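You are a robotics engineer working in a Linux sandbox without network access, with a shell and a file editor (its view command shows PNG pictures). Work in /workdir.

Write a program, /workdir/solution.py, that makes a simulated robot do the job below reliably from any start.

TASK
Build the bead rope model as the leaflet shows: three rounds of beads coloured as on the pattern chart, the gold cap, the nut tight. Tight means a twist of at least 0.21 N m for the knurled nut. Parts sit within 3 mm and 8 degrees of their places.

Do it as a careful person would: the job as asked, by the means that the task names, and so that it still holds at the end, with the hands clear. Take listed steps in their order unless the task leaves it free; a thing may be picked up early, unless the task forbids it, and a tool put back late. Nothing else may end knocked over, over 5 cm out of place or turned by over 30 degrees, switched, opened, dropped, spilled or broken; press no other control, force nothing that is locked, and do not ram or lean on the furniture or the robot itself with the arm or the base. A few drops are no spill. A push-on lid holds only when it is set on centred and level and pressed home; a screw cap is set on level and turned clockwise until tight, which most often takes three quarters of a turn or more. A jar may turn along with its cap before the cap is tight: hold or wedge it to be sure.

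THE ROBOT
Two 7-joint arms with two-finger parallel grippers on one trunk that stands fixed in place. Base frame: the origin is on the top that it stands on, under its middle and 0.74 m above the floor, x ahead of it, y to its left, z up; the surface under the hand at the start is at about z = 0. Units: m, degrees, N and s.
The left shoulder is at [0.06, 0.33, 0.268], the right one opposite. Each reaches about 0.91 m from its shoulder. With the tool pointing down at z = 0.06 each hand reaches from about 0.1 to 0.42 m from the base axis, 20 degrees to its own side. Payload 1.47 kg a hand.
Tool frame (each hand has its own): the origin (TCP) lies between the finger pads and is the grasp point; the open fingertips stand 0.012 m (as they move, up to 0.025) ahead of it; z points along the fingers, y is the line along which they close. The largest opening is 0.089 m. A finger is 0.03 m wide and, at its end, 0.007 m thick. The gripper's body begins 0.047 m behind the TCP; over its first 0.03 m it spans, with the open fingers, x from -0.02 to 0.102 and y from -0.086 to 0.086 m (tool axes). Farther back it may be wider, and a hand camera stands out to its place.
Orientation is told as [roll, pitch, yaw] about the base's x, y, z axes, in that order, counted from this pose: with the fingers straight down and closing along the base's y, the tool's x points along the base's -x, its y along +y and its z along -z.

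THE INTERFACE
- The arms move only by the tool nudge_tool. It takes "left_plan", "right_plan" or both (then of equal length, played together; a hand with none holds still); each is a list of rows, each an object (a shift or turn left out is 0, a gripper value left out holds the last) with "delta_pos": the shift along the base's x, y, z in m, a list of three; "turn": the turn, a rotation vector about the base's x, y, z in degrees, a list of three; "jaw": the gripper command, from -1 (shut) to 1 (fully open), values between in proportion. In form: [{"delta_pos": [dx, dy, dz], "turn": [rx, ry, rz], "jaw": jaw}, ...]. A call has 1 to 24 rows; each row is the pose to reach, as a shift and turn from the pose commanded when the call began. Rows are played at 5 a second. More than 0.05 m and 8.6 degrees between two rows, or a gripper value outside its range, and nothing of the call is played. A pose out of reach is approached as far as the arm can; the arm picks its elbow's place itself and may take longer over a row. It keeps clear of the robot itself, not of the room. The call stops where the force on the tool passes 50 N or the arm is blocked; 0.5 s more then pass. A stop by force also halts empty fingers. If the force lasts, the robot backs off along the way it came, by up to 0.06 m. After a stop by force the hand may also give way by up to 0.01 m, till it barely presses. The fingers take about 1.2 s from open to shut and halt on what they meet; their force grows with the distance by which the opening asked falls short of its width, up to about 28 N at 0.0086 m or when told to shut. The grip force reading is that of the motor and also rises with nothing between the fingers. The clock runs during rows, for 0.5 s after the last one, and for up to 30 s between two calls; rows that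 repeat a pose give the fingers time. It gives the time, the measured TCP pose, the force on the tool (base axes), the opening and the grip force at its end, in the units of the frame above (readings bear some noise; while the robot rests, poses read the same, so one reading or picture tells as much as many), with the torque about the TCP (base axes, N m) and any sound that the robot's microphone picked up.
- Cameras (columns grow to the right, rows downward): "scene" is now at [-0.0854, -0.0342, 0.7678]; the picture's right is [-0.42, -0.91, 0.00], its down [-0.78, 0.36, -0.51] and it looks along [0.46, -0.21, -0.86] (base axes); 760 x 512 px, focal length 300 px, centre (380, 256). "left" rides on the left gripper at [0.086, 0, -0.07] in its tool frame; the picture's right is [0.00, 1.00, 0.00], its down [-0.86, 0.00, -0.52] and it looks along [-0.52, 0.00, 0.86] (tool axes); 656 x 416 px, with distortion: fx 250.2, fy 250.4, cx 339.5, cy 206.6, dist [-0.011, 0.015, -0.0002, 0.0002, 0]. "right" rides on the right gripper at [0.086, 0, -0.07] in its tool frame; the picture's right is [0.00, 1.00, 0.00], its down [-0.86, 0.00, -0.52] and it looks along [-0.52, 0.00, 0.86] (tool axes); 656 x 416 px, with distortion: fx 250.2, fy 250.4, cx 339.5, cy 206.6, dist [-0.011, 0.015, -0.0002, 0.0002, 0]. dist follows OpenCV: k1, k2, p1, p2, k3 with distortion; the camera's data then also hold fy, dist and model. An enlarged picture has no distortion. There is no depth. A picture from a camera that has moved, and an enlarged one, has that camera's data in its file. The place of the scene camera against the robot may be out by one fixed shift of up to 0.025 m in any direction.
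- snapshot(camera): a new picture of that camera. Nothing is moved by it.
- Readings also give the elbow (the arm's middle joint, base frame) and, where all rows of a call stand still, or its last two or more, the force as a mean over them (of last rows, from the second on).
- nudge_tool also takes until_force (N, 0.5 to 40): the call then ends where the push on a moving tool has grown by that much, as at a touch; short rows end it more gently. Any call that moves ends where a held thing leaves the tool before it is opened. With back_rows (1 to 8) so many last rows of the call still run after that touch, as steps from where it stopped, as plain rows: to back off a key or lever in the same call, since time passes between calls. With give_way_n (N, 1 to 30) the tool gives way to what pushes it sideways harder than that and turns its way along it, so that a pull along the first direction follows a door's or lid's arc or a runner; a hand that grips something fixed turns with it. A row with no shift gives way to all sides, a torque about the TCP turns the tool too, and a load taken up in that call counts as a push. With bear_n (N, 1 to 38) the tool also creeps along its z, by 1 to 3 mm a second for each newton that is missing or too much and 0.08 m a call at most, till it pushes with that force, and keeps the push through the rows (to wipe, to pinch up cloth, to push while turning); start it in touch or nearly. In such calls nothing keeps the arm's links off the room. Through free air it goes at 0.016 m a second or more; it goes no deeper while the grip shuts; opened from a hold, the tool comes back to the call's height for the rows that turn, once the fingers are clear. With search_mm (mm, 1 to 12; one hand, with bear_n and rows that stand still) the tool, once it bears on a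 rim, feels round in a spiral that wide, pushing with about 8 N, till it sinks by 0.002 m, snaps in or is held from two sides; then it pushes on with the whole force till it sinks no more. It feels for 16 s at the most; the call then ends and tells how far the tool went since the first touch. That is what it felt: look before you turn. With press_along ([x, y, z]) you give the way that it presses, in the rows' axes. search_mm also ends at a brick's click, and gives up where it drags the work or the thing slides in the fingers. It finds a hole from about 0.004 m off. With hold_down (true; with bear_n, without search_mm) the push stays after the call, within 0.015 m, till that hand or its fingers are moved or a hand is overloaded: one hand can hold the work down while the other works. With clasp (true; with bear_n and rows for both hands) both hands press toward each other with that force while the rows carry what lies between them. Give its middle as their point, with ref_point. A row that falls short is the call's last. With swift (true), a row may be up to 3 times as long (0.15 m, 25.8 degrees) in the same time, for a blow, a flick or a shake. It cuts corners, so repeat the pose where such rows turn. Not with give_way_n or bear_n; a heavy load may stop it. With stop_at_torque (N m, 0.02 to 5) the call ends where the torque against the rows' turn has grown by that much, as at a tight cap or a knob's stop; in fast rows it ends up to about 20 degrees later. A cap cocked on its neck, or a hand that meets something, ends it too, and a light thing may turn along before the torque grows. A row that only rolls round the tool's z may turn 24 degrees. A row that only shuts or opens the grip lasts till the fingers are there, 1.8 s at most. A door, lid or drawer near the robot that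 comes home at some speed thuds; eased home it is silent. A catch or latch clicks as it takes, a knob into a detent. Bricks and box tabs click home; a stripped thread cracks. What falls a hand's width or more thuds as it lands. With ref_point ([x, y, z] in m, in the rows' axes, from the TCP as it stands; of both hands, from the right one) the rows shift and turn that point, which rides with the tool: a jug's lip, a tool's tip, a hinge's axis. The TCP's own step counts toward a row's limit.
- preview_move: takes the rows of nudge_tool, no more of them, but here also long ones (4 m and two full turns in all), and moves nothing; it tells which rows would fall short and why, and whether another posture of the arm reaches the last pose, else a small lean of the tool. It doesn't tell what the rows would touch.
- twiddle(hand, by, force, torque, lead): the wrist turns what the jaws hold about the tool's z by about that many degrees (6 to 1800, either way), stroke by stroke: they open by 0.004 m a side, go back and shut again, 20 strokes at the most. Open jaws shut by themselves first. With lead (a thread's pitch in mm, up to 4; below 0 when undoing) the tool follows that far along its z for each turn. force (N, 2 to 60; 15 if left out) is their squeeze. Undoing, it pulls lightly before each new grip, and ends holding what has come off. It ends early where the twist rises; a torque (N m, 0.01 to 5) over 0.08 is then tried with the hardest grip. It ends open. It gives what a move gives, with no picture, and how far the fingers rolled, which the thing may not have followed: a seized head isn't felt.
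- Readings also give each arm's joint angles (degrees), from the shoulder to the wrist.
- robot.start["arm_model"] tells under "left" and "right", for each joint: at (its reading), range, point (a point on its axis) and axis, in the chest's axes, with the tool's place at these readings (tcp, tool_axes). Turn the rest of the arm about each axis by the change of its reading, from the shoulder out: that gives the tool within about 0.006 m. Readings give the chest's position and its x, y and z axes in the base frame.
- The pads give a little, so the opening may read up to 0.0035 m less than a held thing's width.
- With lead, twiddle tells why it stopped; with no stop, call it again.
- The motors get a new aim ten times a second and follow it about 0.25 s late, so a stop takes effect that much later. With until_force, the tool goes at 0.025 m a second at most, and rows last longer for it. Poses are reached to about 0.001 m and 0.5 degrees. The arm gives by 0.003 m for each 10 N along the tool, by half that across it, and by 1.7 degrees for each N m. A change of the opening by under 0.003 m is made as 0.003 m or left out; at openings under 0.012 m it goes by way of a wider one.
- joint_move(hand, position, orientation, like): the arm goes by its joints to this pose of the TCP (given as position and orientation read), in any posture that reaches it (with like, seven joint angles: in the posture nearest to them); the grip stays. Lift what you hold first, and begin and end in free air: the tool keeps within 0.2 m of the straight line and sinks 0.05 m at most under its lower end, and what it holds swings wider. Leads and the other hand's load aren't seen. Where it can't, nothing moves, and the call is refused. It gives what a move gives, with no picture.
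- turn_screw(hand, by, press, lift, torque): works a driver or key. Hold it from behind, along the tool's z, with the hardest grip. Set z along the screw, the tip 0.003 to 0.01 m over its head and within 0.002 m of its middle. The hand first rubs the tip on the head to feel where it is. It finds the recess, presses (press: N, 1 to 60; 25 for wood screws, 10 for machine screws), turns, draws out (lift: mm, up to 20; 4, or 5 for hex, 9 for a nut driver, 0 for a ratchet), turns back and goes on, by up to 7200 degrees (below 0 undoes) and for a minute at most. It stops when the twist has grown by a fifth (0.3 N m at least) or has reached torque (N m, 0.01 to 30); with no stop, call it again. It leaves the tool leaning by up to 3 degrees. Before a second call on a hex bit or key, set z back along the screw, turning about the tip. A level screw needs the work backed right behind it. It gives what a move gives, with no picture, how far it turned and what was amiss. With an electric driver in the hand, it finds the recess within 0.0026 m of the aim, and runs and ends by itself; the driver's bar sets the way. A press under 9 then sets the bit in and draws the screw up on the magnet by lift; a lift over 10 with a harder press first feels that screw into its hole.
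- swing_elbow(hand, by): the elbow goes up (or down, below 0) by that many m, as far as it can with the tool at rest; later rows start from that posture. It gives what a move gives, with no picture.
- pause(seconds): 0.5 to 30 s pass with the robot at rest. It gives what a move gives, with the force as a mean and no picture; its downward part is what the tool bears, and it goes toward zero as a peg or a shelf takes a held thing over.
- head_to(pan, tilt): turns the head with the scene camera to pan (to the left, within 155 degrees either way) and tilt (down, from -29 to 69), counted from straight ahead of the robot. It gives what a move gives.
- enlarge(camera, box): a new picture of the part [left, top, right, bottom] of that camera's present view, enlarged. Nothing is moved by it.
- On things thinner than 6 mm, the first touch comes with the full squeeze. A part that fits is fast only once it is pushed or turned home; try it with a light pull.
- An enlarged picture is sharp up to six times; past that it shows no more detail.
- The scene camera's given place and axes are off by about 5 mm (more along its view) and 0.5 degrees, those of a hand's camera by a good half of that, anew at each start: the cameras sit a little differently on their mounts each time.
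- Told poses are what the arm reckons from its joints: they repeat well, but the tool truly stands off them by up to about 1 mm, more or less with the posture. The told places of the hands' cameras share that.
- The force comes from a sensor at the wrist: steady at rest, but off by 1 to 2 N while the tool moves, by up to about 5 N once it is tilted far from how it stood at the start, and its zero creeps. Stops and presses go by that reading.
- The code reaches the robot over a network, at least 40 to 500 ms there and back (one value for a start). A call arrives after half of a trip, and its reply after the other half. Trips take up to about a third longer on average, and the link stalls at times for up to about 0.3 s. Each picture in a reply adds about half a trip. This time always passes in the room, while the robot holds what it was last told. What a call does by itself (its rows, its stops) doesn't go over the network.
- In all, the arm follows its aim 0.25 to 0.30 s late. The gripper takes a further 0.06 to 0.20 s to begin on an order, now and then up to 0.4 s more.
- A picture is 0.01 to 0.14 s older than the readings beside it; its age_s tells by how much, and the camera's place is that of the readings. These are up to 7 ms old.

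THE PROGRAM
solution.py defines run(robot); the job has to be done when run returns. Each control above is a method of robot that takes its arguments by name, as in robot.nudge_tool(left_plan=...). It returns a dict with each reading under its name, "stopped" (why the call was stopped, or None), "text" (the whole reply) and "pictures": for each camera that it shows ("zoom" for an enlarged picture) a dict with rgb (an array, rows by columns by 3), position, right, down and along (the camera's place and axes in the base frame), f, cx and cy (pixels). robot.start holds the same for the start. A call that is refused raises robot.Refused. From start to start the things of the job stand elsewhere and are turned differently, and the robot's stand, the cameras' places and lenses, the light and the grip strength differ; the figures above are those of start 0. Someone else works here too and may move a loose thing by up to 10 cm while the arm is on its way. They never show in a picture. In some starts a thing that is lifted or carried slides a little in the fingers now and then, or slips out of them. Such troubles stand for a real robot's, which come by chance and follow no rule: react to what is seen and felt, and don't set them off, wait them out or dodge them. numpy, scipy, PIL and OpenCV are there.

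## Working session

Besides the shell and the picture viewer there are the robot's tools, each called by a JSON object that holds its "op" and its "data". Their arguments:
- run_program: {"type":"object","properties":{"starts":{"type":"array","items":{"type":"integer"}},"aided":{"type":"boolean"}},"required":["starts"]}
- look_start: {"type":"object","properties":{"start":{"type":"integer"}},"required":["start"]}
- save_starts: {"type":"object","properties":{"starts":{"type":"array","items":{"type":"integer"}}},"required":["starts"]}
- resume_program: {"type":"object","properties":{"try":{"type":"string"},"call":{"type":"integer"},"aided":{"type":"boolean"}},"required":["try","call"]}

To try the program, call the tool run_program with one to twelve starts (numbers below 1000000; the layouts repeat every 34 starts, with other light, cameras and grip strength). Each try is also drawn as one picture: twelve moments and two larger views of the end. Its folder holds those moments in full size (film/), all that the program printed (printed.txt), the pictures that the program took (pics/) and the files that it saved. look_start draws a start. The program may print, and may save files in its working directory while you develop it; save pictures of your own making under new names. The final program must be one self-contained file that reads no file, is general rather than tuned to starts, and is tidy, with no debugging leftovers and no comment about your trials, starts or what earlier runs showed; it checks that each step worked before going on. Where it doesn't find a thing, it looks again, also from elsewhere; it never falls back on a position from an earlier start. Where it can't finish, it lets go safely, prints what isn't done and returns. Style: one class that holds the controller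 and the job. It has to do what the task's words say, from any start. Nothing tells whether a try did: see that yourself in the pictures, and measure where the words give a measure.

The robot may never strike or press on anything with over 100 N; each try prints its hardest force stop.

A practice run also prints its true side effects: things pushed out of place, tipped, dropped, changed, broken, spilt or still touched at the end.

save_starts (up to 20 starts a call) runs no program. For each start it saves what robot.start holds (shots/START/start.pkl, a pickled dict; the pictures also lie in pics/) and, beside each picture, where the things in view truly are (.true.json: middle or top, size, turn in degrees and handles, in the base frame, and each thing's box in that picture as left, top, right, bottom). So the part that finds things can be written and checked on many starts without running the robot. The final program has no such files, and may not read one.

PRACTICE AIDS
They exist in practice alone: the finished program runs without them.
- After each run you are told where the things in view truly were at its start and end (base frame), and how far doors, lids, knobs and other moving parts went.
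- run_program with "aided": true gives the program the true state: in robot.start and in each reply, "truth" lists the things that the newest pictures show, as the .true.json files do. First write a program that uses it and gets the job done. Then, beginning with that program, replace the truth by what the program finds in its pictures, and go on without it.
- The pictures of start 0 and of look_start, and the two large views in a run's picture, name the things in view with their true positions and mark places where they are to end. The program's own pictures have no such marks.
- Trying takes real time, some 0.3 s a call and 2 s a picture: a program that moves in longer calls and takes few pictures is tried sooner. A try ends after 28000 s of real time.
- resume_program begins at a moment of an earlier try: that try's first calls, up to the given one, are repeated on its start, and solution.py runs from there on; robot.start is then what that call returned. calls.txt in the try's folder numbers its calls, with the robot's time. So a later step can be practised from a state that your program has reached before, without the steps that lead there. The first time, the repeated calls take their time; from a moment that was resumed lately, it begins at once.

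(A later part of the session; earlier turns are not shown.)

```bash
cd /workdir; cat parts/25_fit.py parts/30_map.py
```

```text
    # ------------------------------------------------------------------ fitting shapes to edges

    def outline(self, view, points, place, count=90, mount=None):
        """Evenly spread points on a convex solid's outline, in its own frame, with their outward normals in the picture."""
        pixels = self.project(view, place(points), mount)
        hull = cv2.convexHull(np.float32(pixels), returnPoints=False)[:, 0]
        following = np.roll(hull, -1)
        sides = pixels[following] - pixels[hull]
        lengths = np.linalg.norm(sides, axis=1) + 1e-9
        ends = np.cumsum(lengths)
        along = (np.arange(count) + 0.5) / count * ends[-1]
        k = np.searchsorted(ends, along)
        share = ((ends[k] - along) / lengths[k])[:, None]
        normals = sides[k, ::-1] * [1, -1] / lengths[k, None]
        normals *= np.sign(((pixels[hull[k]] - pixels[hull].mean(0)) * normals).sum(1, keepdims=True))
        return points[hull[k]] * share + points[following[k]] * (1 - share), normals

    def edges(self, image, pixels, normals, reach, half=None, length=2.0):
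        """Shift along each normal to the clearest edge, and its strength.

        A one-channel image must fall outwards; with half, a pair of edges that far to either side is sought.
        """
        extra = 1.0 if half is None else np.ceil(half.max()) + 1.0
        steps = np.arange(-np.ceil(reach) - extra, np.ceil(reach) + extra + 0.01, 0.5)
        beside = np.linspace(-length, length, 5)[:, None] * (normals[:, ::-1] * [1, -1])[:, None, None]
        profile = self.sample(image, pixels[:, None, None] + steps[:, None, None] * normals[:, None, None] + beside).mean(2)
        slope = np.zeros_like(profile)
        slope[:, 2:-2] = profile[:, :-4] - profile[:, 4:] + profile[:, 1:-3] - profile[:, 3:-1]
        slope = np.linalg.norm(slope, axis=2) if slope.ndim == 3 else np.maximum(slope, 0)
        if half is not None:
            slope = np.array([np.sqrt(np.interp(steps - h, steps, s) * np.interp(steps + h, steps, s))
                              for s, h in zip(slope, half)])
        weighted = slope * np.where(np.abs(steps) <= reach, 1 - 0.3 * (steps / reach) ** 2, 0)
        k, rows = weighted.argmax(1).clip(1, len(steps) - 2), np.arange(len(pixels))
        before, peak, after = (slope[rows, k + d] for d in (-1, 0, 1))
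        fine = np.clip(0.5 * (before - after) / np.minimum(before - 2 * peak + after, -1e-9), -1, 1)
        return steps[k] + 0.5 * fine, peak * ((peak >= before) & (peak >= after))

    def trace(self, view, image, points, normals, place, reach, mask, mount=None, half=None, least=0.03):
        """Matches model points with edges of the picture."""
        pixels = self.project(view, place(points), mount)
        keep = self.unmasked(view, pixels, mask)
        if not keep.any():
            return []
        points, normals, pixels = points[keep], normals[keep], pixels[keep]
        shift, strength = self.edges(image, pixels, normals, reach, None if half is None else half[keep],
                                     2.0 if half is None else 4.0)
        return [SimpleNamespace(view=view, points=points, normals=normals, targets=pixels + shift[:, None] * normals,
                                strength=strength, weights=np.clip(strength / least - 1, 0, 2) / 2)]

    def fit(self, start, doubt, pose_of, traces_of, reaches):
        """Moves a model's parameters till its edges lie on the picture's; gives them and the share of edges that agree."""
        def misses(values, traces):
            place, mount = pose_of(values)
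            return np.concatenate([((self.project(t.view, place(t.points), mount) - t.targets) * t.normals).sum(1)
                                   for t in traces])

        start, doubt = np.asarray(start, float), np.asarray(doubt, float)
        values = start.copy()
        for reach in reaches:
            traces = traces_of(values, reach)
            if not traces:
                return values, 0.0
            weights = np.concatenate([t.weights for t in traces])
            for _ in range(4):
                miss = misses(values, traces)
                slopes = np.array([misses(values + step, traces) - miss for step in np.diag(doubt * 1e-3)]).T * 1e3
                trust = weights / (1 + (miss / (0.3 * reach)) ** 2)
                values = values - doubt * np.linalg.solve((slopes.T * trust) @ slopes + np.eye(len(values)),
                                                          (slopes.T * trust) @ miss + (values - start) / doubt)
        return values, float(np.mean((np.abs(misses(values, traces)) < 1.5) & (weights > 0)))

    @staticmethod
    def placing(origin, turn):
        """The map from a part's own frame to the base frame; turn is a rotation vector in degrees."""
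        axes = Rotation.from_rotvec(turn, degrees=True).as_matrix()
        return lambda points: origin + points @ axes.T

    def stand_traces(self, view, place, reach, mount=None, rim=True, pins=True):
        """The edges of the stand's wooden disc and of its pins, as far as beads, pins and fingers leave them free."""
        feet, tops = np.vstack([PIN_RING * self.unit(np.arange(6) * 60.0), np.zeros(3)]), [PIN_TOP] * 6 + [ROD_TOP]
        columns = [(foot, 0.0045, top + 0.002) for foot, top in zip(place(feet), tops)]
        for foot, count in zip(place(feet), self.filled):
            top = STAND_FLOOR + count * BEAD.height
            columns += [(foot, BEAD.radius + 0.001, top - 0.003), (foot, BEAD.radius - 0.003, top + 0.001)][:2 * count]
        eye, mask = self.camera(view, mount)[0], view.fingers.copy()
        if self.held is not None:
            self.paint(view, mask, self.held_points(view.tool, 0.002))
        if self.capped:
            self.paint(view, mask, place(self.solid(CAP.shape + CAP.rings, 24) + CAP_SEAT * UP), 0.003)

        def free(points):
            rays = place(points) - eye
            clear = np.ones(len(points), bool)
            for foot, radius, top in columns:
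                nearest = rays[:, :2] @ (foot - eye)[:2] / ((rays[:, :2] ** 2).sum(1) + 1e-9)
                entry = (top - eye[2]) / rays[:, 2]
                passing = eye + np.minimum(np.maximum(nearest, entry), 1)[:, None] * rays
                own = (np.linalg.norm((rays + eye - foot)[:, :2], axis=1) < 1e-4) & (radius < 0.01)
                clear &= (entry > 1) | (np.linalg.norm((passing - foot)[:, :2], axis=1) > radius) | own
            return clear

        traces = []
        if rim:
            points, normals = self.outline(view, self.solid(STAND_SHAPE, 90), place, 120, mount)
            keep = free(points)
            red, blue = view.rgb[..., 0], view.rgb[..., 2]
            image = view.rgb if reach < 3 else cv2.GaussianBlur(np.minimum((red - blue) / (red + blue + 0.03), 0.3), (0, 0), 1)
            traces += self.trace(view, image, points[keep], normals[keep], place, reach, mask, mount)
        if pins:
            points = np.array([foot + UP * z for foot, top in zip(feet, tops) for z in np.arange(top - 0.003, 0.045, -0.004)])
            points = points[free(points)]
            if len(points):
                along = self.project(view, place(points + 0.001 * UP), mount) - self.project(view, place(points), mount)
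                normals = along[:, ::-1] * [1, -1] / (np.linalg.norm(along, axis=1, keepdims=True) + 1e-9)
                half = np.where(points[:, :2].any(1), PIN_RADIUS, ROD_RADIUS) * self.scale(view, place(points))
                traces += self.trace(view, view.rgb, points, normals, place, min(reach, 5), mask, mount, half)
        return traces

    def fit_stand(self, view, guess, turned=True):
        """The stand's [x, y, heading] in one close view, from a guess that is good to about 1 cm, or None.

        Unless it may have been turned, the guess's heading counts for more than a few glimpses of pins.
        """
        def pose_of(values):
            return self.placing(values[[0, 1, 3]], UP * values[2]), None

        def rim(values, reach):
            return self.stand_traces(view, pose_of(values)[0], reach, pins=False)

        def whole(values, reach):
            return self.stand_traces(view, pose_of(values)[0], reach)

        def match(heading):
            place = self.placing(values[[0, 1, 3]], UP * heading)
            strengths = [t.strength for t in self.stand_traces(view, place, 1.5, rim=False)]
            return np.mean(np.minimum(strengths, 0.3)) if strengths else 0

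        wide = 0.012 * self.scale(view, np.append(guess[:2], 0.02))
        lift = 0.0002 if self.calibrated else 0.005
        values, _ = self.fit(np.append(guess, 0), [0.02, 0.02, 1, lift], pose_of, rim, (wide, wide / 2, 5, 3))
        values[2] = max(guess[2] + np.arange(-30, 30, 1.5), key=match) if turned else guess[2]
        values, share = self.fit(values, [0.003, 0.003, 3 if turned else 0.3, lift], pose_of, whole, (4, 2.5, 2))
        return values[:3] if share > 0.5 else None

    def fit_mount(self, views, guesses):
        """The camera's shift and turn on its mount and the stand's pose, from views all round the stand, or None."""
        def pose_of(values):
            return self.placing(values[:3] * [1, 1, 0], UP * values[2]), values[3:]

        def traces_of(values, reach):
            place, mount = pose_of(values)
            return [t for view in views for t in self.stand_traces(view, place, reach, mount, pins=reach < 6)]

        headings = np.array([guess[2] for guess in guesses])
        heading = headings[0] + np.median((headings - headings[0] + 30) % 60 - 30)
        start = np.concatenate([np.mean(guesses, 0)[:2], [heading], self.mount["right"]])
        values, share = self.fit(start, [0.01, 0.01, 5] + [0.003] * 3 + [0.006] * 3, pose_of, traces_of, (24, 12, 6, 4, 3, 2, 2))
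        return (values[3:], values[:3]) if share > 0.6 else None

    def ring(self, view, radius, height, place, count=40):
        """Points on a circle about a part's axis, with their outward normals in the picture."""
        points = self.solid([(radius, height)], count)
        pixels = self.project(view, place(points))
        normals = (np.roll(pixels, -1, 0) - np.roll(pixels, 1, 0))[:, ::-1] * [1, -1]
        normals *= np.sign(((pixels - pixels.mean(0)) * normals).sum(1, keepdims=True))
        return points, normals / (np.linalg.norm(normals, axis=1, keepdims=True) + 1e-9)

    def fit_part(self, view, kind, middle, axis, moves, doubt, reaches=(10, 6, 3, 2), mask=None):
        """A part's middle and axis in the base frame, from a guess, with the share of its edges that agree.

        The moves are the directions in which it may be shifted (three) and the lines about which it may be turned (two).
        """
        part, upright = PARTS[kind], Rotation.align_vectors([axis], [UP])[0]
        shade, body = np.log(view.rgb + 0.05) / 3, self.solid(part.shape, 48)
        mask = view.fingers if mask is None else mask

        def pose_of(values):
            turn = Rotation.from_rotvec(values[3:] @ moves[3:], degrees=True) * upright
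            return self.placing(middle + values[:3] @ moves[:3] - turn.apply(part.middle * UP), turn.as_rotvec(degrees=True)), None

        def traces_of(values, reach):
            place = pose_of(values)[0]
            foot, top = place(np.array([0 * UP, part.height * UP]))
            faces = (self.camera(view)[0] - top) @ (top - foot) > 0.1 * part.height * np.linalg.norm(self.camera(view)[0] - top)
            lines = [self.outline(view, body, place, 50)] + [self.ring(view, *ring, place) for ring in part.rings if faces]
            return [t for line in lines for t in self.trace(view, shade, *line, place, reach, mask)]

        values, share = self.fit(np.zeros(5), doubt, pose_of, traces_of, reaches)
        found, above = pose_of(values)[0](np.array([part.middle * UP, (part.middle + 1) * UP]))
        support = sum(np.minimum(trace.strength / 0.2, 1).sum() - 0.2 * len(trace.points) for trace in traces_of(values, 1.5))
        return SimpleNamespace(kind=kind, middle=found, axis=above - found, share=share, support=support)

    def fit_held(self, view):
        """The held part's middle and axis in the tool frame, or None if the view doesn't show it."""
        place, axes = view.tool
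        kind, middle, axis = self.held.kind, self.held.middle, self.held.axis
        moves, doubt = np.vstack([axes.T, axes.T[:2]]), [0.003, 0.001, 0.003, 2, 10]
        guesses = [(middle, axis)]
        for _ in range(2):
            best = max((self.fit_part(view, kind, place + axes @ m, axes @ a, moves, doubt) for m, a in guesses),
                       key=lambda fit: fit.share)
            if best.share > 0.75:
                break
            guesses = [(middle + [x, 0, z], Rotation.from_euler("y", tilt, degrees=True).apply(axis))
                       for x in (-0.004, 0, 0.004) for z in np.arange(-0.008, 0.0081, 0.002) for tilt in (-15, 0, 15)]
        if best.share < 0.5:
            return None
        return SimpleNamespace(kind=kind, middle=(best.middle - place) @ axes, axis=best.axis @ axes, share=best.share)

    def fit_resting(self, view, thing):
        """A part on the desk, upright or else fallen over: its middle and axis, or None if the view doesn't show it."""
        def fallen(tilt, heading):
            axis = Rotation.from_euler("yz", [tilt, heading], degrees=True).apply(UP)
            moves = np.vstack([np.eye(3), UP, self.unit(heading + 90)])
            return self.fit_part(view, thing.kind, middle, axis, moves, [0.003, 0.003, 0.0002, 10, 5], (16, 10, 6, 3, 2))

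        part, moves = PARTS[thing.kind], np.eye(3)[[0, 1, 2, 0, 1]]
        middles = np.append(thing.place[:2], part.middle) + np.vstack([np.zeros(3), self.solid([(0.18 * part.radius, 0)], 6)])
        fit = max((self.fit_part(view, thing.kind, middle, UP, moves, [0.003, 0.003, 0.0003, 0.1, 0.1]) for middle in middles),
                  key=lambda other: other.share)
        if fit.share < 0.7 and thing.kind != "cap":
            middle = self.on_level(view, self.project(view, fit.middle), part.radius - 0.001)
            others = [fallen(tilt, heading) for tilt in (56, 90) for heading in np.arange(0, 360, 20.0)]
            fit = max([fit, *others], key=lambda other: other.support + 5 * (other is fit))
        return fit if fit.share > 0.45 else None
    # ------------------------------------------------------------------ knowing where things are

    def still_needed(self, kind):
        """How many parts of this kind should lie on the desk."""
        if kind in COLOURS:
            count = sum(self.plan[level][pin] == kind for pin in range(6) for level in range(self.filled[pin], 3))
        else:
            count = not (self.capped if kind == "cap" else self.nut_on)
        return count - (self.held is not None and self.held.kind == kind)

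    def of_kind(self, kind):
        return [thing for thing in self.things if thing.kind == kind]

    def missing(self):
        """Of how many loose parts the place isn't known."""
        return sum(max(self.still_needed(kind) - len(self.of_kind(kind)), 0) for kind in PARTS)

    def sweep(self, lookout):
        """Pictures taken all round from above this place."""
        twists = np.linspace(25, 325, 6)[::1 if self.polar(self.pose())[3] < 175 else -1]
        poses = [np.array([*lookout, self.bearing(lookout) + twist, 0]) for twist in twists]
        opening = None if self.held else WIDEST_OPENING
        if self.boards:
            self.travel(poses[0])
        views = []
        for pose in poses:
            self.must(not self.go(pose, opening=opening), "the hand was stopped while looking round")
            views.append(self.look())
        return views

    def list_things(self, views):
        groups = self.agreed([blob for view in views for blob in self.detect(view)], 0.02)
        self.things = [thing for kind in PARTS
                       for thing in [g for g in groups if g.kind == kind and g.votes > 1][:self.still_needed(kind)]]
        self.visited += [thing.place[:2] for thing in self.things]

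    def look_round(self, views=()):
        """Looks for the stand and the loose parts from one place after another, till all are found."""
        views = list(views)
        if views:
            self.list_things(views)
        over = [self.drawn_in(np.array([x, y, TRAVEL_HEIGHTS[2], 0, 0]))[:3] for x, y, _ in [self.stand, *self.boards.values()]]
        for lookout in [LOOKOUTS[0], over[0], *LOOKOUTS[1:], *over[1:]]:
            if self.missing() or not views:
                views += self.sweep(lookout)
                self.follow_stand(views[-6:])
                self.list_things(views)
        self.not_found = self.missing()

    def follow_stand(self, views):
        """Takes up the stand's new place if these pictures show that it was moved."""
        place = self.spot_stand(views)
        if place is not None and np.linalg.norm(place - self.stand[:2]) > 0.02:
            self.stand[:2], self.stand_sure = place, False

    def notice(self):
        """Takes a picture and brings the places of the things near the hand up to date."""
        def near(thing, reach):
            return np.linalg.norm(thing.place[:2] - view.tool[0][:2]) < reach

        def gone(thing):
            pixels = self.project(view, thing.place + self.solid([(0.7 * PARTS[thing.kind].radius, 0)], 12))
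            return (near(thing, 0.12) and self.unmasked(view, pixels, blind, 10).all()
                    and self.sample(np.float32(masks[thing.kind][-1]), pixels).mean() < 0.3)

        view = self.look()
        if view.tool[0][2] > ROD_TOP:
            self.follow_stand([view])
        sightings = [seen for seen in self.detect(view) if near(seen, 0.2)]
        blind, masks, kept = self.blind_mask(view), self.masks(view), []
        self.paint(view, blind, self.stand_points())
        for thing in self.things:
            same = [seen for seen in sightings if seen.kind == thing.kind and np.linalg.norm(seen.place - thing.place) < 0.02]
            if same:
                thing.place = same[0].place
                sightings = [seen for seen in sightings if seen is not same[0]]
            if same or not gone(thing):
                kept.append(thing)
        self.things = kept
        for seen in sightings:
            if seen.kind in COLOURS or len(self.of_kind(seen.kind)) < self.still_needed(seen.kind):
                self.things.append(seen)

    def forget(self, thing):
        self.things = [other for other in self.things if other is not thing]

    def stand_points(self):
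        return self.pin_foot(None) + self.solid([(STAND_RADIUS + 0.01, 0.015), (PIN_RING, PIN_TOP), (0.005, ROD_TOP)], 16)

    def above_stand(self, twist):
        """Goes above the stand, follows it if it was moved, and gives a close picture of it."""
        for _ in range(6):
            self.travel(np.array([*self.stand[:2], VIEW_HEIGHT, self.bearing(self.stand) + twist, 0]))
            place = self.spot_stand([self.look()])
            if place is None:
                self.follow_stand(self.sweep(LOOKOUTS[0]))
                continue
            shift = np.linalg.norm(place - self.stand[:2])
            if shift > 0.009 or not self.stand_sure:
                self.stand[:2], self.stand_sure = place, False
            if shift < 0.015:
                return self.look_closely(self.stand_points())
        raise RuntimeError("the stand wasn't found")

    def track_stand(self, view):
        """Refines the stand's pose in a close view; tells whether the stand is still where it was."""
        stand = self.fit_stand(view, self.stand, turned=False)
        unmoved = stand is not None and np.linalg.norm(stand[:2] - self.stand[:2]) < 0.003
        self.stand, self.stand_sure = stand if unmoved else self.stand, self.stand_sure and unmoved
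        return unmoved

    def colour_share(self, view, kind, middle):
        """The share of the upper side of an upright part at this place that shows the part's colour."""
        radius, top = PARTS[kind].radius, PARTS[kind].shape[-1][1] - PARTS[kind].middle
        hsv = self.sample(view.hsv, self.project(view, middle + self.solid([(0.55 * radius, top), (0.8 * radius, top - 0.005)], 16)))
        if kind == "nut":
            return np.mean(~self.tinted(hsv, "yellow") & (hsv[:, 2] < 0.6 * np.percentile(view.hsv[..., 2], 75)))
        return np.mean(self.tinted(hsv, "yellow" if kind == "cap" else kind))

    def measure_stand(self):
        """Finds the stand anew, from two sides that agree; the beads on it tell which pin is which."""
        def match(heading):
            self.stand = np.append(pose[:2], heading)
            return sum(self.colour_share(view, self.plan[count - 1][pin], self.bead_seat(pin, count - 1))
                       for pin, count in enumerate(self.filled) if count)

        before, poses, twist = self.stand.copy(), [], self.polar(self.pose())[3]
        for twist in sorted(np.arange(45, 330, 55), key=lambda other: abs(other - twist)):
            view = self.above_stand(twist)
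            pose = self.fit_stand(view, np.append(self.stand[:2], before[2]))
            if pose is None:
                continue
            pose[2] = max(pose[2] + np.arange(-180, 180, 60), key=lambda other: match(other) - abs(other - before[2]) / 600)
            self.stand = pose.copy()
            for other in poses:
                if (np.abs(pose - other) < [0.002, 0.002, 2.5 if min(self.filled) < 3 else 360]).all():
                    pose = (pose + other) / 2
                    self.stand, self.stand_sure = before if (np.abs(pose - before) < [0.001, 0.001, 1]).all() else pose, True
                    self.things = [thing for thing in self.things if np.linalg.norm(thing.place[:2] - pose[:2]) > STAND_RADIUS]
                    return
            poses.append(pose)
        raise RuntimeError("the stand couldn't be measured")

    def calibrate(self):
        """Measures how the camera sits on the hand, and the stand's pose, from four sides of the stand."""
        for attempt in range(4):
            views, guesses = [], []
            for twist in (np.arange(40, 311, 90) - 5 * attempt)[::1 if self.polar(self.pose())[3] < 175 else -1]:
                views.append(self.above_stand(twist))
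                guesses.append(self.fit_stand(views[-1], self.stand))
            if all(guess is not None for guess in guesses) and np.ptp(guesses, axis=0)[:2].max() < 0.025:
                result = self.fit_mount(views, guesses)
                if result is not None:
                    (self.mount["right"], self.stand), self.calibrated, self.stand_sure = result, True, True
                    return
        raise RuntimeError("the stand couldn't be measured")

    def study_chart(self, views):
        """Reads the chart from close in front of it."""
        dots = self.board_points(self.boards["chart"], CHART_DOTS.reshape(-1, 2))
        close = []
        for distance, side in ((0.15, 0), (0.18, -0.08), (0.2, 0.08)):
            place = (self.boards["chart"] * [1, 1, 0] + 0.39 * UP - distance * self.unit(self.boards["chart"][2] + 90)
                     + side * self.unit(self.boards["chart"][2]))
            poses = np.array([self.drawn_in(np.array([*place, self.bearing(place) + twist, 0])) for twist in TWISTS])
            sights = [self.view_from((pose[:3], self.axes_of(pose)), self.width()) for pose in poses]
            hidden = [(~self.unmasked(sight, self.project(sight, dots), sight.fingers, 15)).sum()
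                      + np.linalg.norm(self.project(sight, dots) - sight.centre, axis=1).mean() / sight.f for sight in sights]
            self.travel(poses[np.argmin(hidden)])
            close.append(self.look_closely(self.board_corners("chart")[:4]))
            pose = self.find_board("chart", views + close)
            self.boards["chart"] = self.boards["chart"] if pose is None else pose
            self.plan = self.read_chart(close)
            if self.plan is not None:
                return
        raise RuntimeError("the chart couldn't be read")

    def survey(self):
        """Finds the boards, the stand and the parts, and reads the chart."""
        self.must(not self.go(LEFT_PARKED, hand="left"), "the left hand was stopped on its way aside")
        views, place, self.stand = [], None, None
        lookouts, self.lookouts = self.lookouts, self.lookouts[1:] + self.lookouts[:1]
        for lookout in lookouts:
            views += self.sweep(lookout)
            boards = {name: self.find_board(name, views) for name in BOARDS}
            if all(pose is not None for pose in boards.values()):
                self.boards = boards
                place = self.spot_stand(views)
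            if place is not None:
                break
        self.must(place is not None, "the leaflet, the chart or the stand wasn't found")
        self.stand = np.append(place, 0)
        self.calibrate()
        pose = self.find_board("leaflet", views)
        self.boards["leaflet"] = self.boards["leaflet"] if pose is None else pose
        self.study_chart(views)
        self.stand[2] -= 60 * np.round((self.stand[2] - self.boards["chart"][2]) / 60)
        self.look_round(views)
```

```bash
cd /workdir; cat parts/40_job.py
```

```text
    # ------------------------------------------------------------------ taking a part

    @staticmethod
    def must(condition, trouble):
        if not condition:
            raise RuntimeError(trouble)

    def has_lost(self):
        return self.held is not None and self.width() < GRIP_OPENING + 0.004

    def move(self, *ways, **options):
        """A move that has to end where it was sent, with whatever the hand holds."""
        stopped = self.go(*ways, **options)
        self.must(not self.has_lost(), "a part slipped out of the fingers")
        self.must(not stopped, f"the hand was stopped on its way: {stopped}")
        miss = self.pose() - ways[-1]
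        self.must(np.linalg.norm(miss[:3]) < 0.008 and np.abs((miss[3:] + 180) % 360 - 180).max() < 5, "the arm fell short")

    def follow(self, ways, **options):
        """Goes along a route, with the elbow set right at each of its raised poses."""
        self.must(ways is not None, "no free way was found")
        for way in ways:
            self.move(way, **options)
            self.right_posture()
            self.must(self.state["right_joint angles"][5] > 0, "the wrist has flipped over")

    def travel(self, goal):
        self.follow(self.route(goal, self.width()))
        self.move(goal)

    @staticmethod
    def lies(thing):
        return abs(thing.axis[2]) < 0.8

    def grip_poses(self, thing, yaws, grips, depth=0.005):
        """The workable poses that have a part between the fingertips; a grip is a pitch and an offset along the tool's x."""
        part, poses = PARTS[thing.kind], []
        middle = np.append(thing.place[:2], part.radius if self.lies(thing) else part.middle)
        for yaw, (pitch, offset) in product(yaws, grips):
            axes = self.axes_of([0, 0, 0, yaw, pitch])
            if middle[2] + (axes @ [-offset, 0, depth])[2] > 0.015 * abs(axes[2, 0]):
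                poses.append([*(middle - axes @ [offset, 0, self.fingertip(part.width) - depth]), yaw, pitch])
        return self.workable(np.reshape(poses, (-1, 5)))

    def grips(self, thing, offset):
        """Groups of poses for taking a part, from the best (upright, or so that it can be stood up) to the last resort."""
        yaws = self.bearing(thing.place) + TWISTS
        if self.lies(thing):
            ends = np.array([0, 180] if thing.kind in COLOURS and thing.axis[2] < 0.3 else [180])
            yield self.grip_poses(thing, np.degrees(np.arctan2(thing.axis[1], thing.axis[0])) + ends, [(-15, -0.007)])
        else:
            yield self.grip_poses(thing, yaws, [(0, offset)], PARTS[thing.kind].depth)
        for pitches in ((-2, 2), (-10, 10), (-20, 20), (-30, 30), (40, 50)):
            yield self.grip_poses(thing, yaws, [(pitch, -0.005 * np.sign(pitch)) for pitch in pitches])
        yield self.grip_poses(thing, yaws, list(product(range(-30, 51, 10), (-0.011, 0.011))))

    def plan_grip(self, things, offset, twist):
        """The one of these things that is easiest to take, with the grip's pose and the way there; None if there is none."""
        def effort(pose):
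            sideways = self.axes_of(pose)[:, 2] @ self.unit(self.bearing(pose) + 90)
            return abs(self.polar(pose)[3] - twist) / 100 + 5 * np.linalg.norm(pose[:2] - self.stand[:2]) + 15 * abs(sideways)

        for least, *groups in zip([0.003] * 6 + [0], *(self.grips(thing, offset) for thing in things)):
            options = []
            for thing, poses in zip(things, groups):
                gaps = self.clearance(poses, PARTS[thing.kind].width + SPARE_OPENING, self.obstacles(but=thing))
                options += [(effort(pose) - 1000 * min(gap, 0.012), thing, pose) for pose, gap in zip(poses, gaps) if gap > least]
            tried = list(self.failed_grips)
            for _, thing, pose in sorted(options, key=lambda option: option[0]):
                if any((np.abs(pose - other) < [0.02, 0.02, 0.02, 25, 1]).all() for other in tried):
                    continue
                tried.append(pose)
                ways = self.route(pose + HOVER, PARTS[thing.kind].width + SPARE_OPENING)
                if ways is not None:
                    return thing, pose, ways
        return None

    def open_to_reach(self, thing, pose):
        """Tells whether the arm reaches a grip. Opened wider, the fingers are shorter and may go nearer to the robot."""
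        ways, balls = [pose + HOVER, pose], self.obstacles(but=thing)
        if self.in_reach(ways):
            return True
        for opening in (0.06, 0.075, WIDEST_OPENING):
            if self.clearance(self.path(ways, step=0.02), opening, balls).min() < 0.002:
                break
            self.set_opening(opening)
            if self.in_reach(ways):
                return True
        return False

    def take(self, kind, offset, twist):
        """Tries once to pick up a part of this kind; a part that isn't as expected is only noted."""
        part = PARTS[kind]
        opening = part.width + SPARE_OPENING
        plan = self.plan_grip(self.of_kind(kind), offset, twist)
        if plan is None:
            self.things, self.failed_grips = [thing for thing in self.things if thing.kind != kind], []
            raise RuntimeError(f"no {kind} part was found within reach")
        thing, pose, ways = plan
        planned, axis = thing.place, thing.axis

        def unchanged():
            self.notice()
            return (self.stand_sure and any(other is thing for other in self.things)
                    and np.linalg.norm(thing.place - planned) < 0.004 + 0.3 * part.radius
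                    and self.clearance([pose], opening, self.obstacles(but=thing))[0] > 0)

        self.follow(ways, opening=opening)
        if not unchanged():
            return
        self.failed_grips.append(pose)
        if not self.open_to_reach(thing, pose):
            return
        opening = self.width()
        self.move(pose + HOVER)
        if not unchanged():
            self.failed_grips.pop()
            return
        fit = self.fit_resting(self.look_closely(thing.place + self.solid([(part.radius + 0.025, 0)], 12)), thing)
        if fit is None:
            self.forget(thing)
            return
        thing.place, thing.axis = np.append(fit.middle[:2], BLOB_HEIGHT), fit.axis
        if (fit.axis @ axis if kind == "nut" else abs(fit.axis @ axis)) < 0.97:
            return
        pose = pose + np.append(thing.place - planned, [0, 0])
        self.move(pose + HOVER / 2)
        self.go(pose, step=0.004, until_force=6)
        if self.pose()[2] < pose[2] + 0.003:
            self.set_opening(GRIP_OPENING)
        if not (part.height if self.lies(thing) else part.width) - 0.004 < self.width() < part.width + 0.004:
            self.set_opening(opening)
            self.move(pose + HOVER)
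            return
        place, axes = self.tool()
        axis = fit.axis @ axes
        self.held = SimpleNamespace(kind=kind, middle=(fit.middle - place) @ axes * [1, 0, 1],
                                    axis=-axis if kind in COLOURS and 0.4 * axis[0] < axis[2] else axis)
        self.forget(thing)
        self.failed_grips = []
        self.move(pose - np.append(HOVER[2] * axes[:, 2], [0, 0]))

    # ------------------------------------------------------------------ a part in the hand

    def held_points(self, tool, margin):
        """Points round the held part, in the base frame."""
        part, (place, axes) = PARTS[self.held.kind], tool
        turn = Rotation.align_vectors([self.held.axis], [UP])[0]
        points = self.solid(part.shape + part.rings, 16) - part.middle * UP
        points *= 1 + margin / np.linalg.norm(points, axis=1, keepdims=True)
        return place + (self.held.middle + turn.apply(points)) @ axes.T

    @staticmethod
    def upright_pitch(held):
        return np.degrees(np.arctan2(held.axis[0], -held.axis[2]))

    def is_askew(self, held):
        """Tells whether a part sits too askew in the hand to be put on the stand."""
        return abs(self.upright_pitch(held)) > 13 or abs(held.axis[1]) > 0.1

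    def held_pose(self, held, foot, yaw, pitch=None):
        """The pose at this yaw that has the held part upright with its foot at this place."""
        pose = np.array([0, 0, 0, yaw, self.upright_pitch(held) if pitch is None else pitch])
        pose[:3] = foot + PARTS[held.kind].middle * UP - self.axes_of(pose) @ held.middle
        return pose

    def held_foot(self):
        place, axes = self.tool()
        return place + axes @ (self.held.middle - PARTS[self.held.kind].middle * self.held.axis)

    def let_go(self, spare):
        self.set_opening(self.width() + spare)
        self.held = None

    def plan_rest(self):
        """A pose that stands the held part on a free spot of the desk, or lays it there if the grip allows no more."""
        part, balls, pitch = PARTS[self.held.kind], self.obstacles(), self.upright_pitch(self.held)
        spots = self.pin_foot(None) + self.solid([(radius, 0) for radius in np.arange(0.13, 0.3, 0.02)], 40)
        sides = ConvexHull(self.visited + [self.stand[:2]]).equations
        spots = spots[(spots[:, :2] @ sides[:, :2].T + sides[:, 2]).max(1) < 0.02]
        room = (np.linalg.norm(spots[:, None] + BLOB_HEIGHT * UP - balls[:, :3], axis=2) - balls[:, 3]).min(1) - part.radius
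        spots = spots[np.argsort(np.abs(self.polar_radius(spots) - 0.45) / 10 - np.minimum(room, 0.05))[:12]]
        tilts = np.sign(pitch) * np.maximum(abs(pitch) - np.array([0, 7, 14, 21, 28]), 0)
        for tilt in [*tilts[(-32 < tilts) & (tilts < 65) & (abs(self.held.axis[1]) < 0.3)], 0]:
            poses = self.workable(np.array([self.held_pose(self.held, spot, self.bearing(spot) + twist, tilt)
                                            for spot in spots for twist in TWISTS[1::3]]))
            gaps = self.clearance(poses, part.width + SPARE_OPENING, balls, load=True)
            costs = np.abs([self.polar(pose)[3] - 180 for pose in poses]) / 1e5 - gaps
            for k in np.argsort(costs)[:8]:
                if gaps[k] > 0.005 and self.route(poses[k] + HOVER, self.width()) is not None:
                    return poses[k]
        raise RuntimeError("no free spot was found to put a part down")

    def put_down(self):
        """Puts the held part on the desk, to be gripped anew."""
        pose = self.plan_rest()
        self.travel(pose + HOVER)
        self.move(pose + HOVER / 2)
        self.go(pose - 0.1 * HOVER, step=0.003, until_force=3)
        place, axes = self.tool()
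        place = np.append((place + axes @ self.held.middle)[:2], BLOB_HEIGHT)
        self.things.append(SimpleNamespace(kind=self.held.kind, place=place, axis=UP))
        self.let_go(SPARE_OPENING)
        self.move(self.pose() + HOVER)

    # ------------------------------------------------------------------ putting a part on the stand

    def deepest(self, held, pin, yaw):
        """How low the foot of a held bead can go along its pin at this yaw, with the fingers clear of the other pins."""
        heights = np.arange(PIN_TOP + 0.005, PIN_TOP - 0.0201, -0.001)
        poses = self.held_pose(held, self.pin_foot(pin), yaw) + heights[:, None] * [0, 0, 1, 0, 0]
        gaps = self.clearance(poses, BEAD.width + 0.004, np.vstack([self.stand_balls(), self.room_balls()]))
        return heights[max(np.cumprod(gaps > 0.001).sum() - 1, 0)]

    def plan_seat(self, held, pin):
        """The yaw at which a bead can be lowered farthest along its pin."""
        inward = self.stand[2] + 60.0 * pin + 180
        yaws = inward + np.concatenate([np.arange(-30, 31, 5.0), np.arange(150, 211, 5.0)])
        yaws = self.workable(np.array([self.held_pose(held, self.pin_foot(pin), yaw) for yaw in yaws]))[:, 3]
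        self.must(len(yaws), "a pin is out of reach")
        return min(yaws, key=lambda yaw: max(self.deepest(held, pin, yaw), PIN_TOP - 0.015)
                   + 1e-5 * abs(yaw - inward) + 1e-4 * abs((yaw - inward + 90) % 180 - 90))

    def line_up(self, pin, yaw):
        """Brings the held part just over a pin, by eye; tells whether that worked."""
        top = ROD_TOP if pin is None else PIN_TOP
        self.travel(self.held_pose(self.held, self.pin_foot(pin) + (ROD_TOP + 0.025) * UP, yaw))
        for _ in range(5):
            view = self.look_closely(np.vstack([self.stand_points(), self.held_points(self.tool(), 0.008)]))
            self.must(not self.has_lost(), "a part slipped out of the fingers")
            held = self.fit_held(view)
            self.held = held or self.held
            if not self.track_stand(view):
                return False
            if held is None or self.is_askew(held):
                self.put_down()
                return False
            pose = self.held_pose(held, self.pin_foot(pin) + (top + 0.005) * UP, yaw)
            close = (np.abs(pose - self.pose())[:3] < [0.003, 0.003, 0.006]).all()
            if pose[2] < self.pose()[2] - 0.01:
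                self.move(self.raised(pose, self.pose()[2]))
                self.move(pose, step=0.005, until_force=6)
            self.settle(pose)
            if close:
                return True
        return False

    def lower(self, pin, yaw, height, force):
        """Lowers the held part along a pin till its foot is at this height or it is stopped; gives the height reached."""
        self.go(self.held_pose(self.held, self.pin_foot(pin) + height * UP, yaw), step=0.003, until_force=force)
        return self.held_foot()[2]

    def seen_at(self, kind, middle, view):
        """Tells whether a part of this kind shows in the view, upright with its middle at this place."""
        fit = self.fit_part(view, kind, middle, UP, np.eye(3)[[0, 1, 2, 0, 1]], [0.001, 0.001, 0.001, 2, 2], (6, 3, 2))
        return bool(fit.share > 0.4 and self.colour_share(view, kind, middle) > 0.55
                    and np.linalg.norm(fit.middle - middle) < 0.004 and fit.axis[2] > np.cos(np.radians(7)))

    def confirm(self, test):
        """Looks at the stand from above, from one side after another, till a view passes the test."""
        twist = self.polar(self.pose())[3]
        for turn in (0, 60, 120):
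            if turn or np.linalg.norm(self.pose()[:3] - np.append(self.stand[:2], VIEW_HEIGHT)) > 0.06:
                view = self.above_stand(twist + turn * np.sign(175 - twist))
            else:
                view = self.look_closely(self.stand_points())
            if self.track_stand(view) and test(view):
                return True
        return False

    def check_bead(self, pin):
        """Counts the next bead of a pin as put on if it shows there."""
        level = self.filled[pin]
        self.filled[pin] += self.confirm(lambda view: self.seen_at(self.plan[level][pin], self.bead_seat(pin, level), view))

    def check_cap(self):
        self.capped = True
        self.capped = self.confirm(lambda view: self.seen_at("cap", self.pin_foot(None) + (CAP_SEAT + CAP.middle) * UP, view))

    def check_nut(self):
        """Looks for the nut on the rod: on the cap if it was run down, else anywhere along the thread."""
        heights = NUT_SEAT + NUT.middle + np.array([0] if self.snug else [0.005, 0.001])
        self.nut_on = self.confirm(lambda view: any(self.seen_at("nut", self.pin_foot(None) + z * UP, view) for z in heights))
        self.snug = self.snug and self.nut_on

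    def thread_bead(self, pin):
        """Tries once to put the held bead on its pin."""
        yaw = self.plan_seat(self.held, pin)
        if not self.line_up(pin, yaw):
            return
        goal = min(self.deepest(self.held, pin, yaw), PIN_TOP - 0.006)
        entered = self.lower(pin, yaw, goal, 4) < PIN_TOP - 0.004
        if entered or self.has_lost():
            self.let_go(0.005)
        self.move(self.raised(self.pose(), 0.18), step=0.02)
        if self.held is None:
            self.check_bead(pin)
        else:
            self.stand_sure = False

    def put_cap(self):
        """Tries once to put the held cap on the centre rod."""
        yaw = self.bearing(self.stand) + 90
        if not self.line_up(None, yaw):
            return
        if self.lower(None, yaw, CAP_SEAT - 0.004, 4) < CAP_SEAT + 0.004 or self.has_lost():
            self.let_go(0.01)
        self.move(self.raised(self.pose(), VIEW_HEIGHT), step=0.02)
        if self.held is None:
            self.check_cap()

    # ------------------------------------------------------------------ the nut

    def turn_nut(self, degrees, rest):
        """Turns the gripped nut clockwise about the rod, pressing on it so that the stand keeps still; gives the torque felt.

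        The hand yields to sideways forces; rest is the reading from before the nut bore on anything.
        """
        rod = (self.pin_foot(None) - self.tool()[0]) * [1, 1, 0]
        shift = 0.00012 * np.subtract(self.state["right_wrist_force"], rest["right_wrist_force"]) * [1, 1, 0]
        rows = [{"turn": [0, 0, -angle], "delta_pos": shift.tolist()} for angle in range(5, degrees + 1, 5)]
        reply = self.order("nudge_tool", right_plan=rows, ref_point=rod.tolist(), bear_n=NUT_PRESS)
        self.must(not reply["stopped"], f"the hand was stopped while turning the nut: {reply['stopped']}")
        return reply["right_ft_torque"][2] - rest["right_ft_torque"][2]

    def leave_nut(self):
        self.set_opening(NUT.width + 0.012)
        self.move(self.raised(self.pose(), VIEW_HEIGHT), step=0.02)
        self.right_posture()
        self.check_nut()

    def put_nut(self):
        """Tries once to set the held nut on the rod and to start it on the thread."""
        yaw = self.bearing(self.stand) + 270
        if not self.line_up(None, yaw):
            return
        rest = dict(self.state)
        if self.lower(None, yaw, NUT_SEAT - 0.003, 4) < ROD_TOP - 0.0015 and not self.has_lost():
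            self.held, self.nut_on = None, True
            self.turn_nut(90, rest)
            self.leave_nut()
        else:
            self.move(self.raised(self.pose(), VIEW_HEIGHT), step=0.02)

    def grip_nut(self):
        """Grips the nut on the rod from above; gives the reading from just before."""
        self.travel(np.array([*self.stand[:2], VIEW_HEIGHT, self.bearing(self.stand) + NUT_TWIST, 0]))
        self.must(self.track_stand(self.look_closely(self.stand_points())), "the stand isn't where it was")
        pose = np.array([*self.stand[:2], NUT_GRIP, self.bearing(self.stand) + NUT_TWIST, 0])
        self.move(pose + HOVER / 2, opening=NUT.width + 0.01)
        self.move(pose, step=0.005, until_force=6)
        self.must(not self.settle(pose), "the hand was stopped at the nut")
        rest = self.order("pause", seconds=0.5)
        self.set_opening(GRIP_OPENING)
        self.must(abs(self.width() - NUT.width) < 0.004, "the nut isn't between the fingers")
        return rest

    def run_down_nut(self):
        """Spins the nut down the thread for some turns, or till it is snug."""
        self.grip_nut()
        self.snug = bool(self.order("twiddle", hand="right", by=1800, force=15, torque=0.07, lead=1)["stopped"])
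        self.leave_nut()

    def tighten_nut(self):
        """Turns the snug nut on in short steps, till it has borne an ample torque or the pads slide off."""
        rest, felt = self.grip_nut(), []
        while len(felt) < 12 and self.pose()[2] > NUT_GRIP - 0.005 and not self.nut_bore(AMPLE_TORQUE, 3):
            felt.append(self.turn_nut(25, rest))
            self.torques.append(felt[-1])
        self.leave_nut()

    def nut_bore(self, torque, times):
        return sum(felt >= torque for felt in self.torques) >= times

    def is_tight(self):
        """Tells whether the nut has borne an ample torque or, in many steps, at least a sufficient one."""
        return self.snug and (self.nut_bore(AMPLE_TORQUE, 3) or len(self.torques) >= 15 and self.nut_bore(TIGHT_TORQUE, 3))

    # ------------------------------------------------------------------ the job

    def fetch(self, kind, pin):
        """Tries once to pick up a part, with the grip that suits its place on the stand."""
        offset, twist = 0.0, 180.0
        if pin is not None:
            depth = self.fingertip(BEAD.width) - BEAD.depth
            yaw = self.plan_seat(SimpleNamespace(kind=kind, middle=np.array([-0.002, 0, depth]), axis=-UP), pin)
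            offset = 0.005 * np.sign(self.unit(yaw) @ (self.pin_foot(pin) - self.pin_foot(None)))
            twist = (yaw - self.bearing(self.stand)) % 360
        self.take(kind, offset, twist)

    def add(self, kind, pin, put_on, check):
        """Tries once to fetch a part and to put it on. One that is missing on the desk is also sought on the stand."""
        if self.held is None:
            if self.missing() > self.not_found or not self.of_kind(kind):
                self.look_round()
            needed = self.still_needed(kind)
            if len(self.of_kind(kind)) < needed:
                check()
            if self.still_needed(kind) == needed and self.stand_sure:
                self.fetch(kind, pin)
        if self.held is not None and self.is_askew(self.held):
            self.put_down()
        elif self.held is not None:
            put_on()

    def fasten_nut(self):
        """Takes the nut one stage farther."""
        if not self.nut_on:
            self.torques = []
            self.add("nut", None, self.put_nut, self.check_nut)
        elif not self.snug:
            self.run_down_nut()
        else:
            self.tighten_nut()

    def recover(self):
        """Gets the hand clear after a mishap and looks at what lies under it."""
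        if self.has_lost() or self.nut_on:
            self.let_go(0.03)
        self.go(self.raised(self.pose(), max(self.pose()[2], VIEW_HEIGHT)), step=0.02)
        if self.plan is not None:
            self.notice()
        if self.is_wound_up():
            self.unwind()

    def persist(self, step, done, tries=16):
        """Repeats a step, recovering from each mishap, till it is seen to be done; tells whether it is."""
        troubled = False
        for _ in range(tries):
            try:
                if troubled:
                    troubled = False
                    self.recover()
                if self.plan is not None and not self.stand_sure:
                    self.measure_stand()
                if not done():
                    step()
                if done():
                    return True
            except (RuntimeError, self.robot.Refused) as trouble:
                print(f"Trying again: {trouble}")
                troubled = True
        return False

    def build(self):
        """Takes the leaflet's steps in their order, up to the first that can't be done."""
        if not self.persist(self.survey, lambda: self.plan is not None, tries=3):
            return
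        for level, pin in product(range(3), (0, 2, 4, 1, 3, 5)):
            step = partial(self.add, self.plan[level][pin], pin, partial(self.thread_bead, pin), partial(self.check_bead, pin))
            if not self.persist(step, lambda: self.filled[pin] > level):
                return
        if self.persist(partial(self.add, "cap", None, self.put_cap, self.check_cap), lambda: self.capped):
            self.persist(self.fasten_nut, self.is_tight, tries=24)

    def finish(self):
        """Puts down what the hand may still hold, lifts it clear and tells what isn't done."""
        def lift_clear():
            self.recover()
            if self.held is not None:
                self.put_down()
            self.go(self.raised(self.pose(), max(self.pose()[2], TRAVEL_HEIGHTS[2])))

        self.stand_sure = True
        self.persist(lift_clear, lambda: self.held is None and self.pose()[2] > TRAVEL_HEIGHTS[1], tries=4)
        steps = {f"round {level + 1} of the beads": min(self.filled) > level for level in range(3)}
        steps.update({"the gold cap": self.capped, "the nut on the rod": self.nut_on, "the nut tight": self.is_tight()})
        missing = [name for name, done in steps.items() if not done]
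        print("Not done: " + ", ".join(missing) if missing else "The bead rope model is built and its nut is tight.")


def run(robot):
    job = BeadRope(robot)
    job.build()
    job.finish()
```

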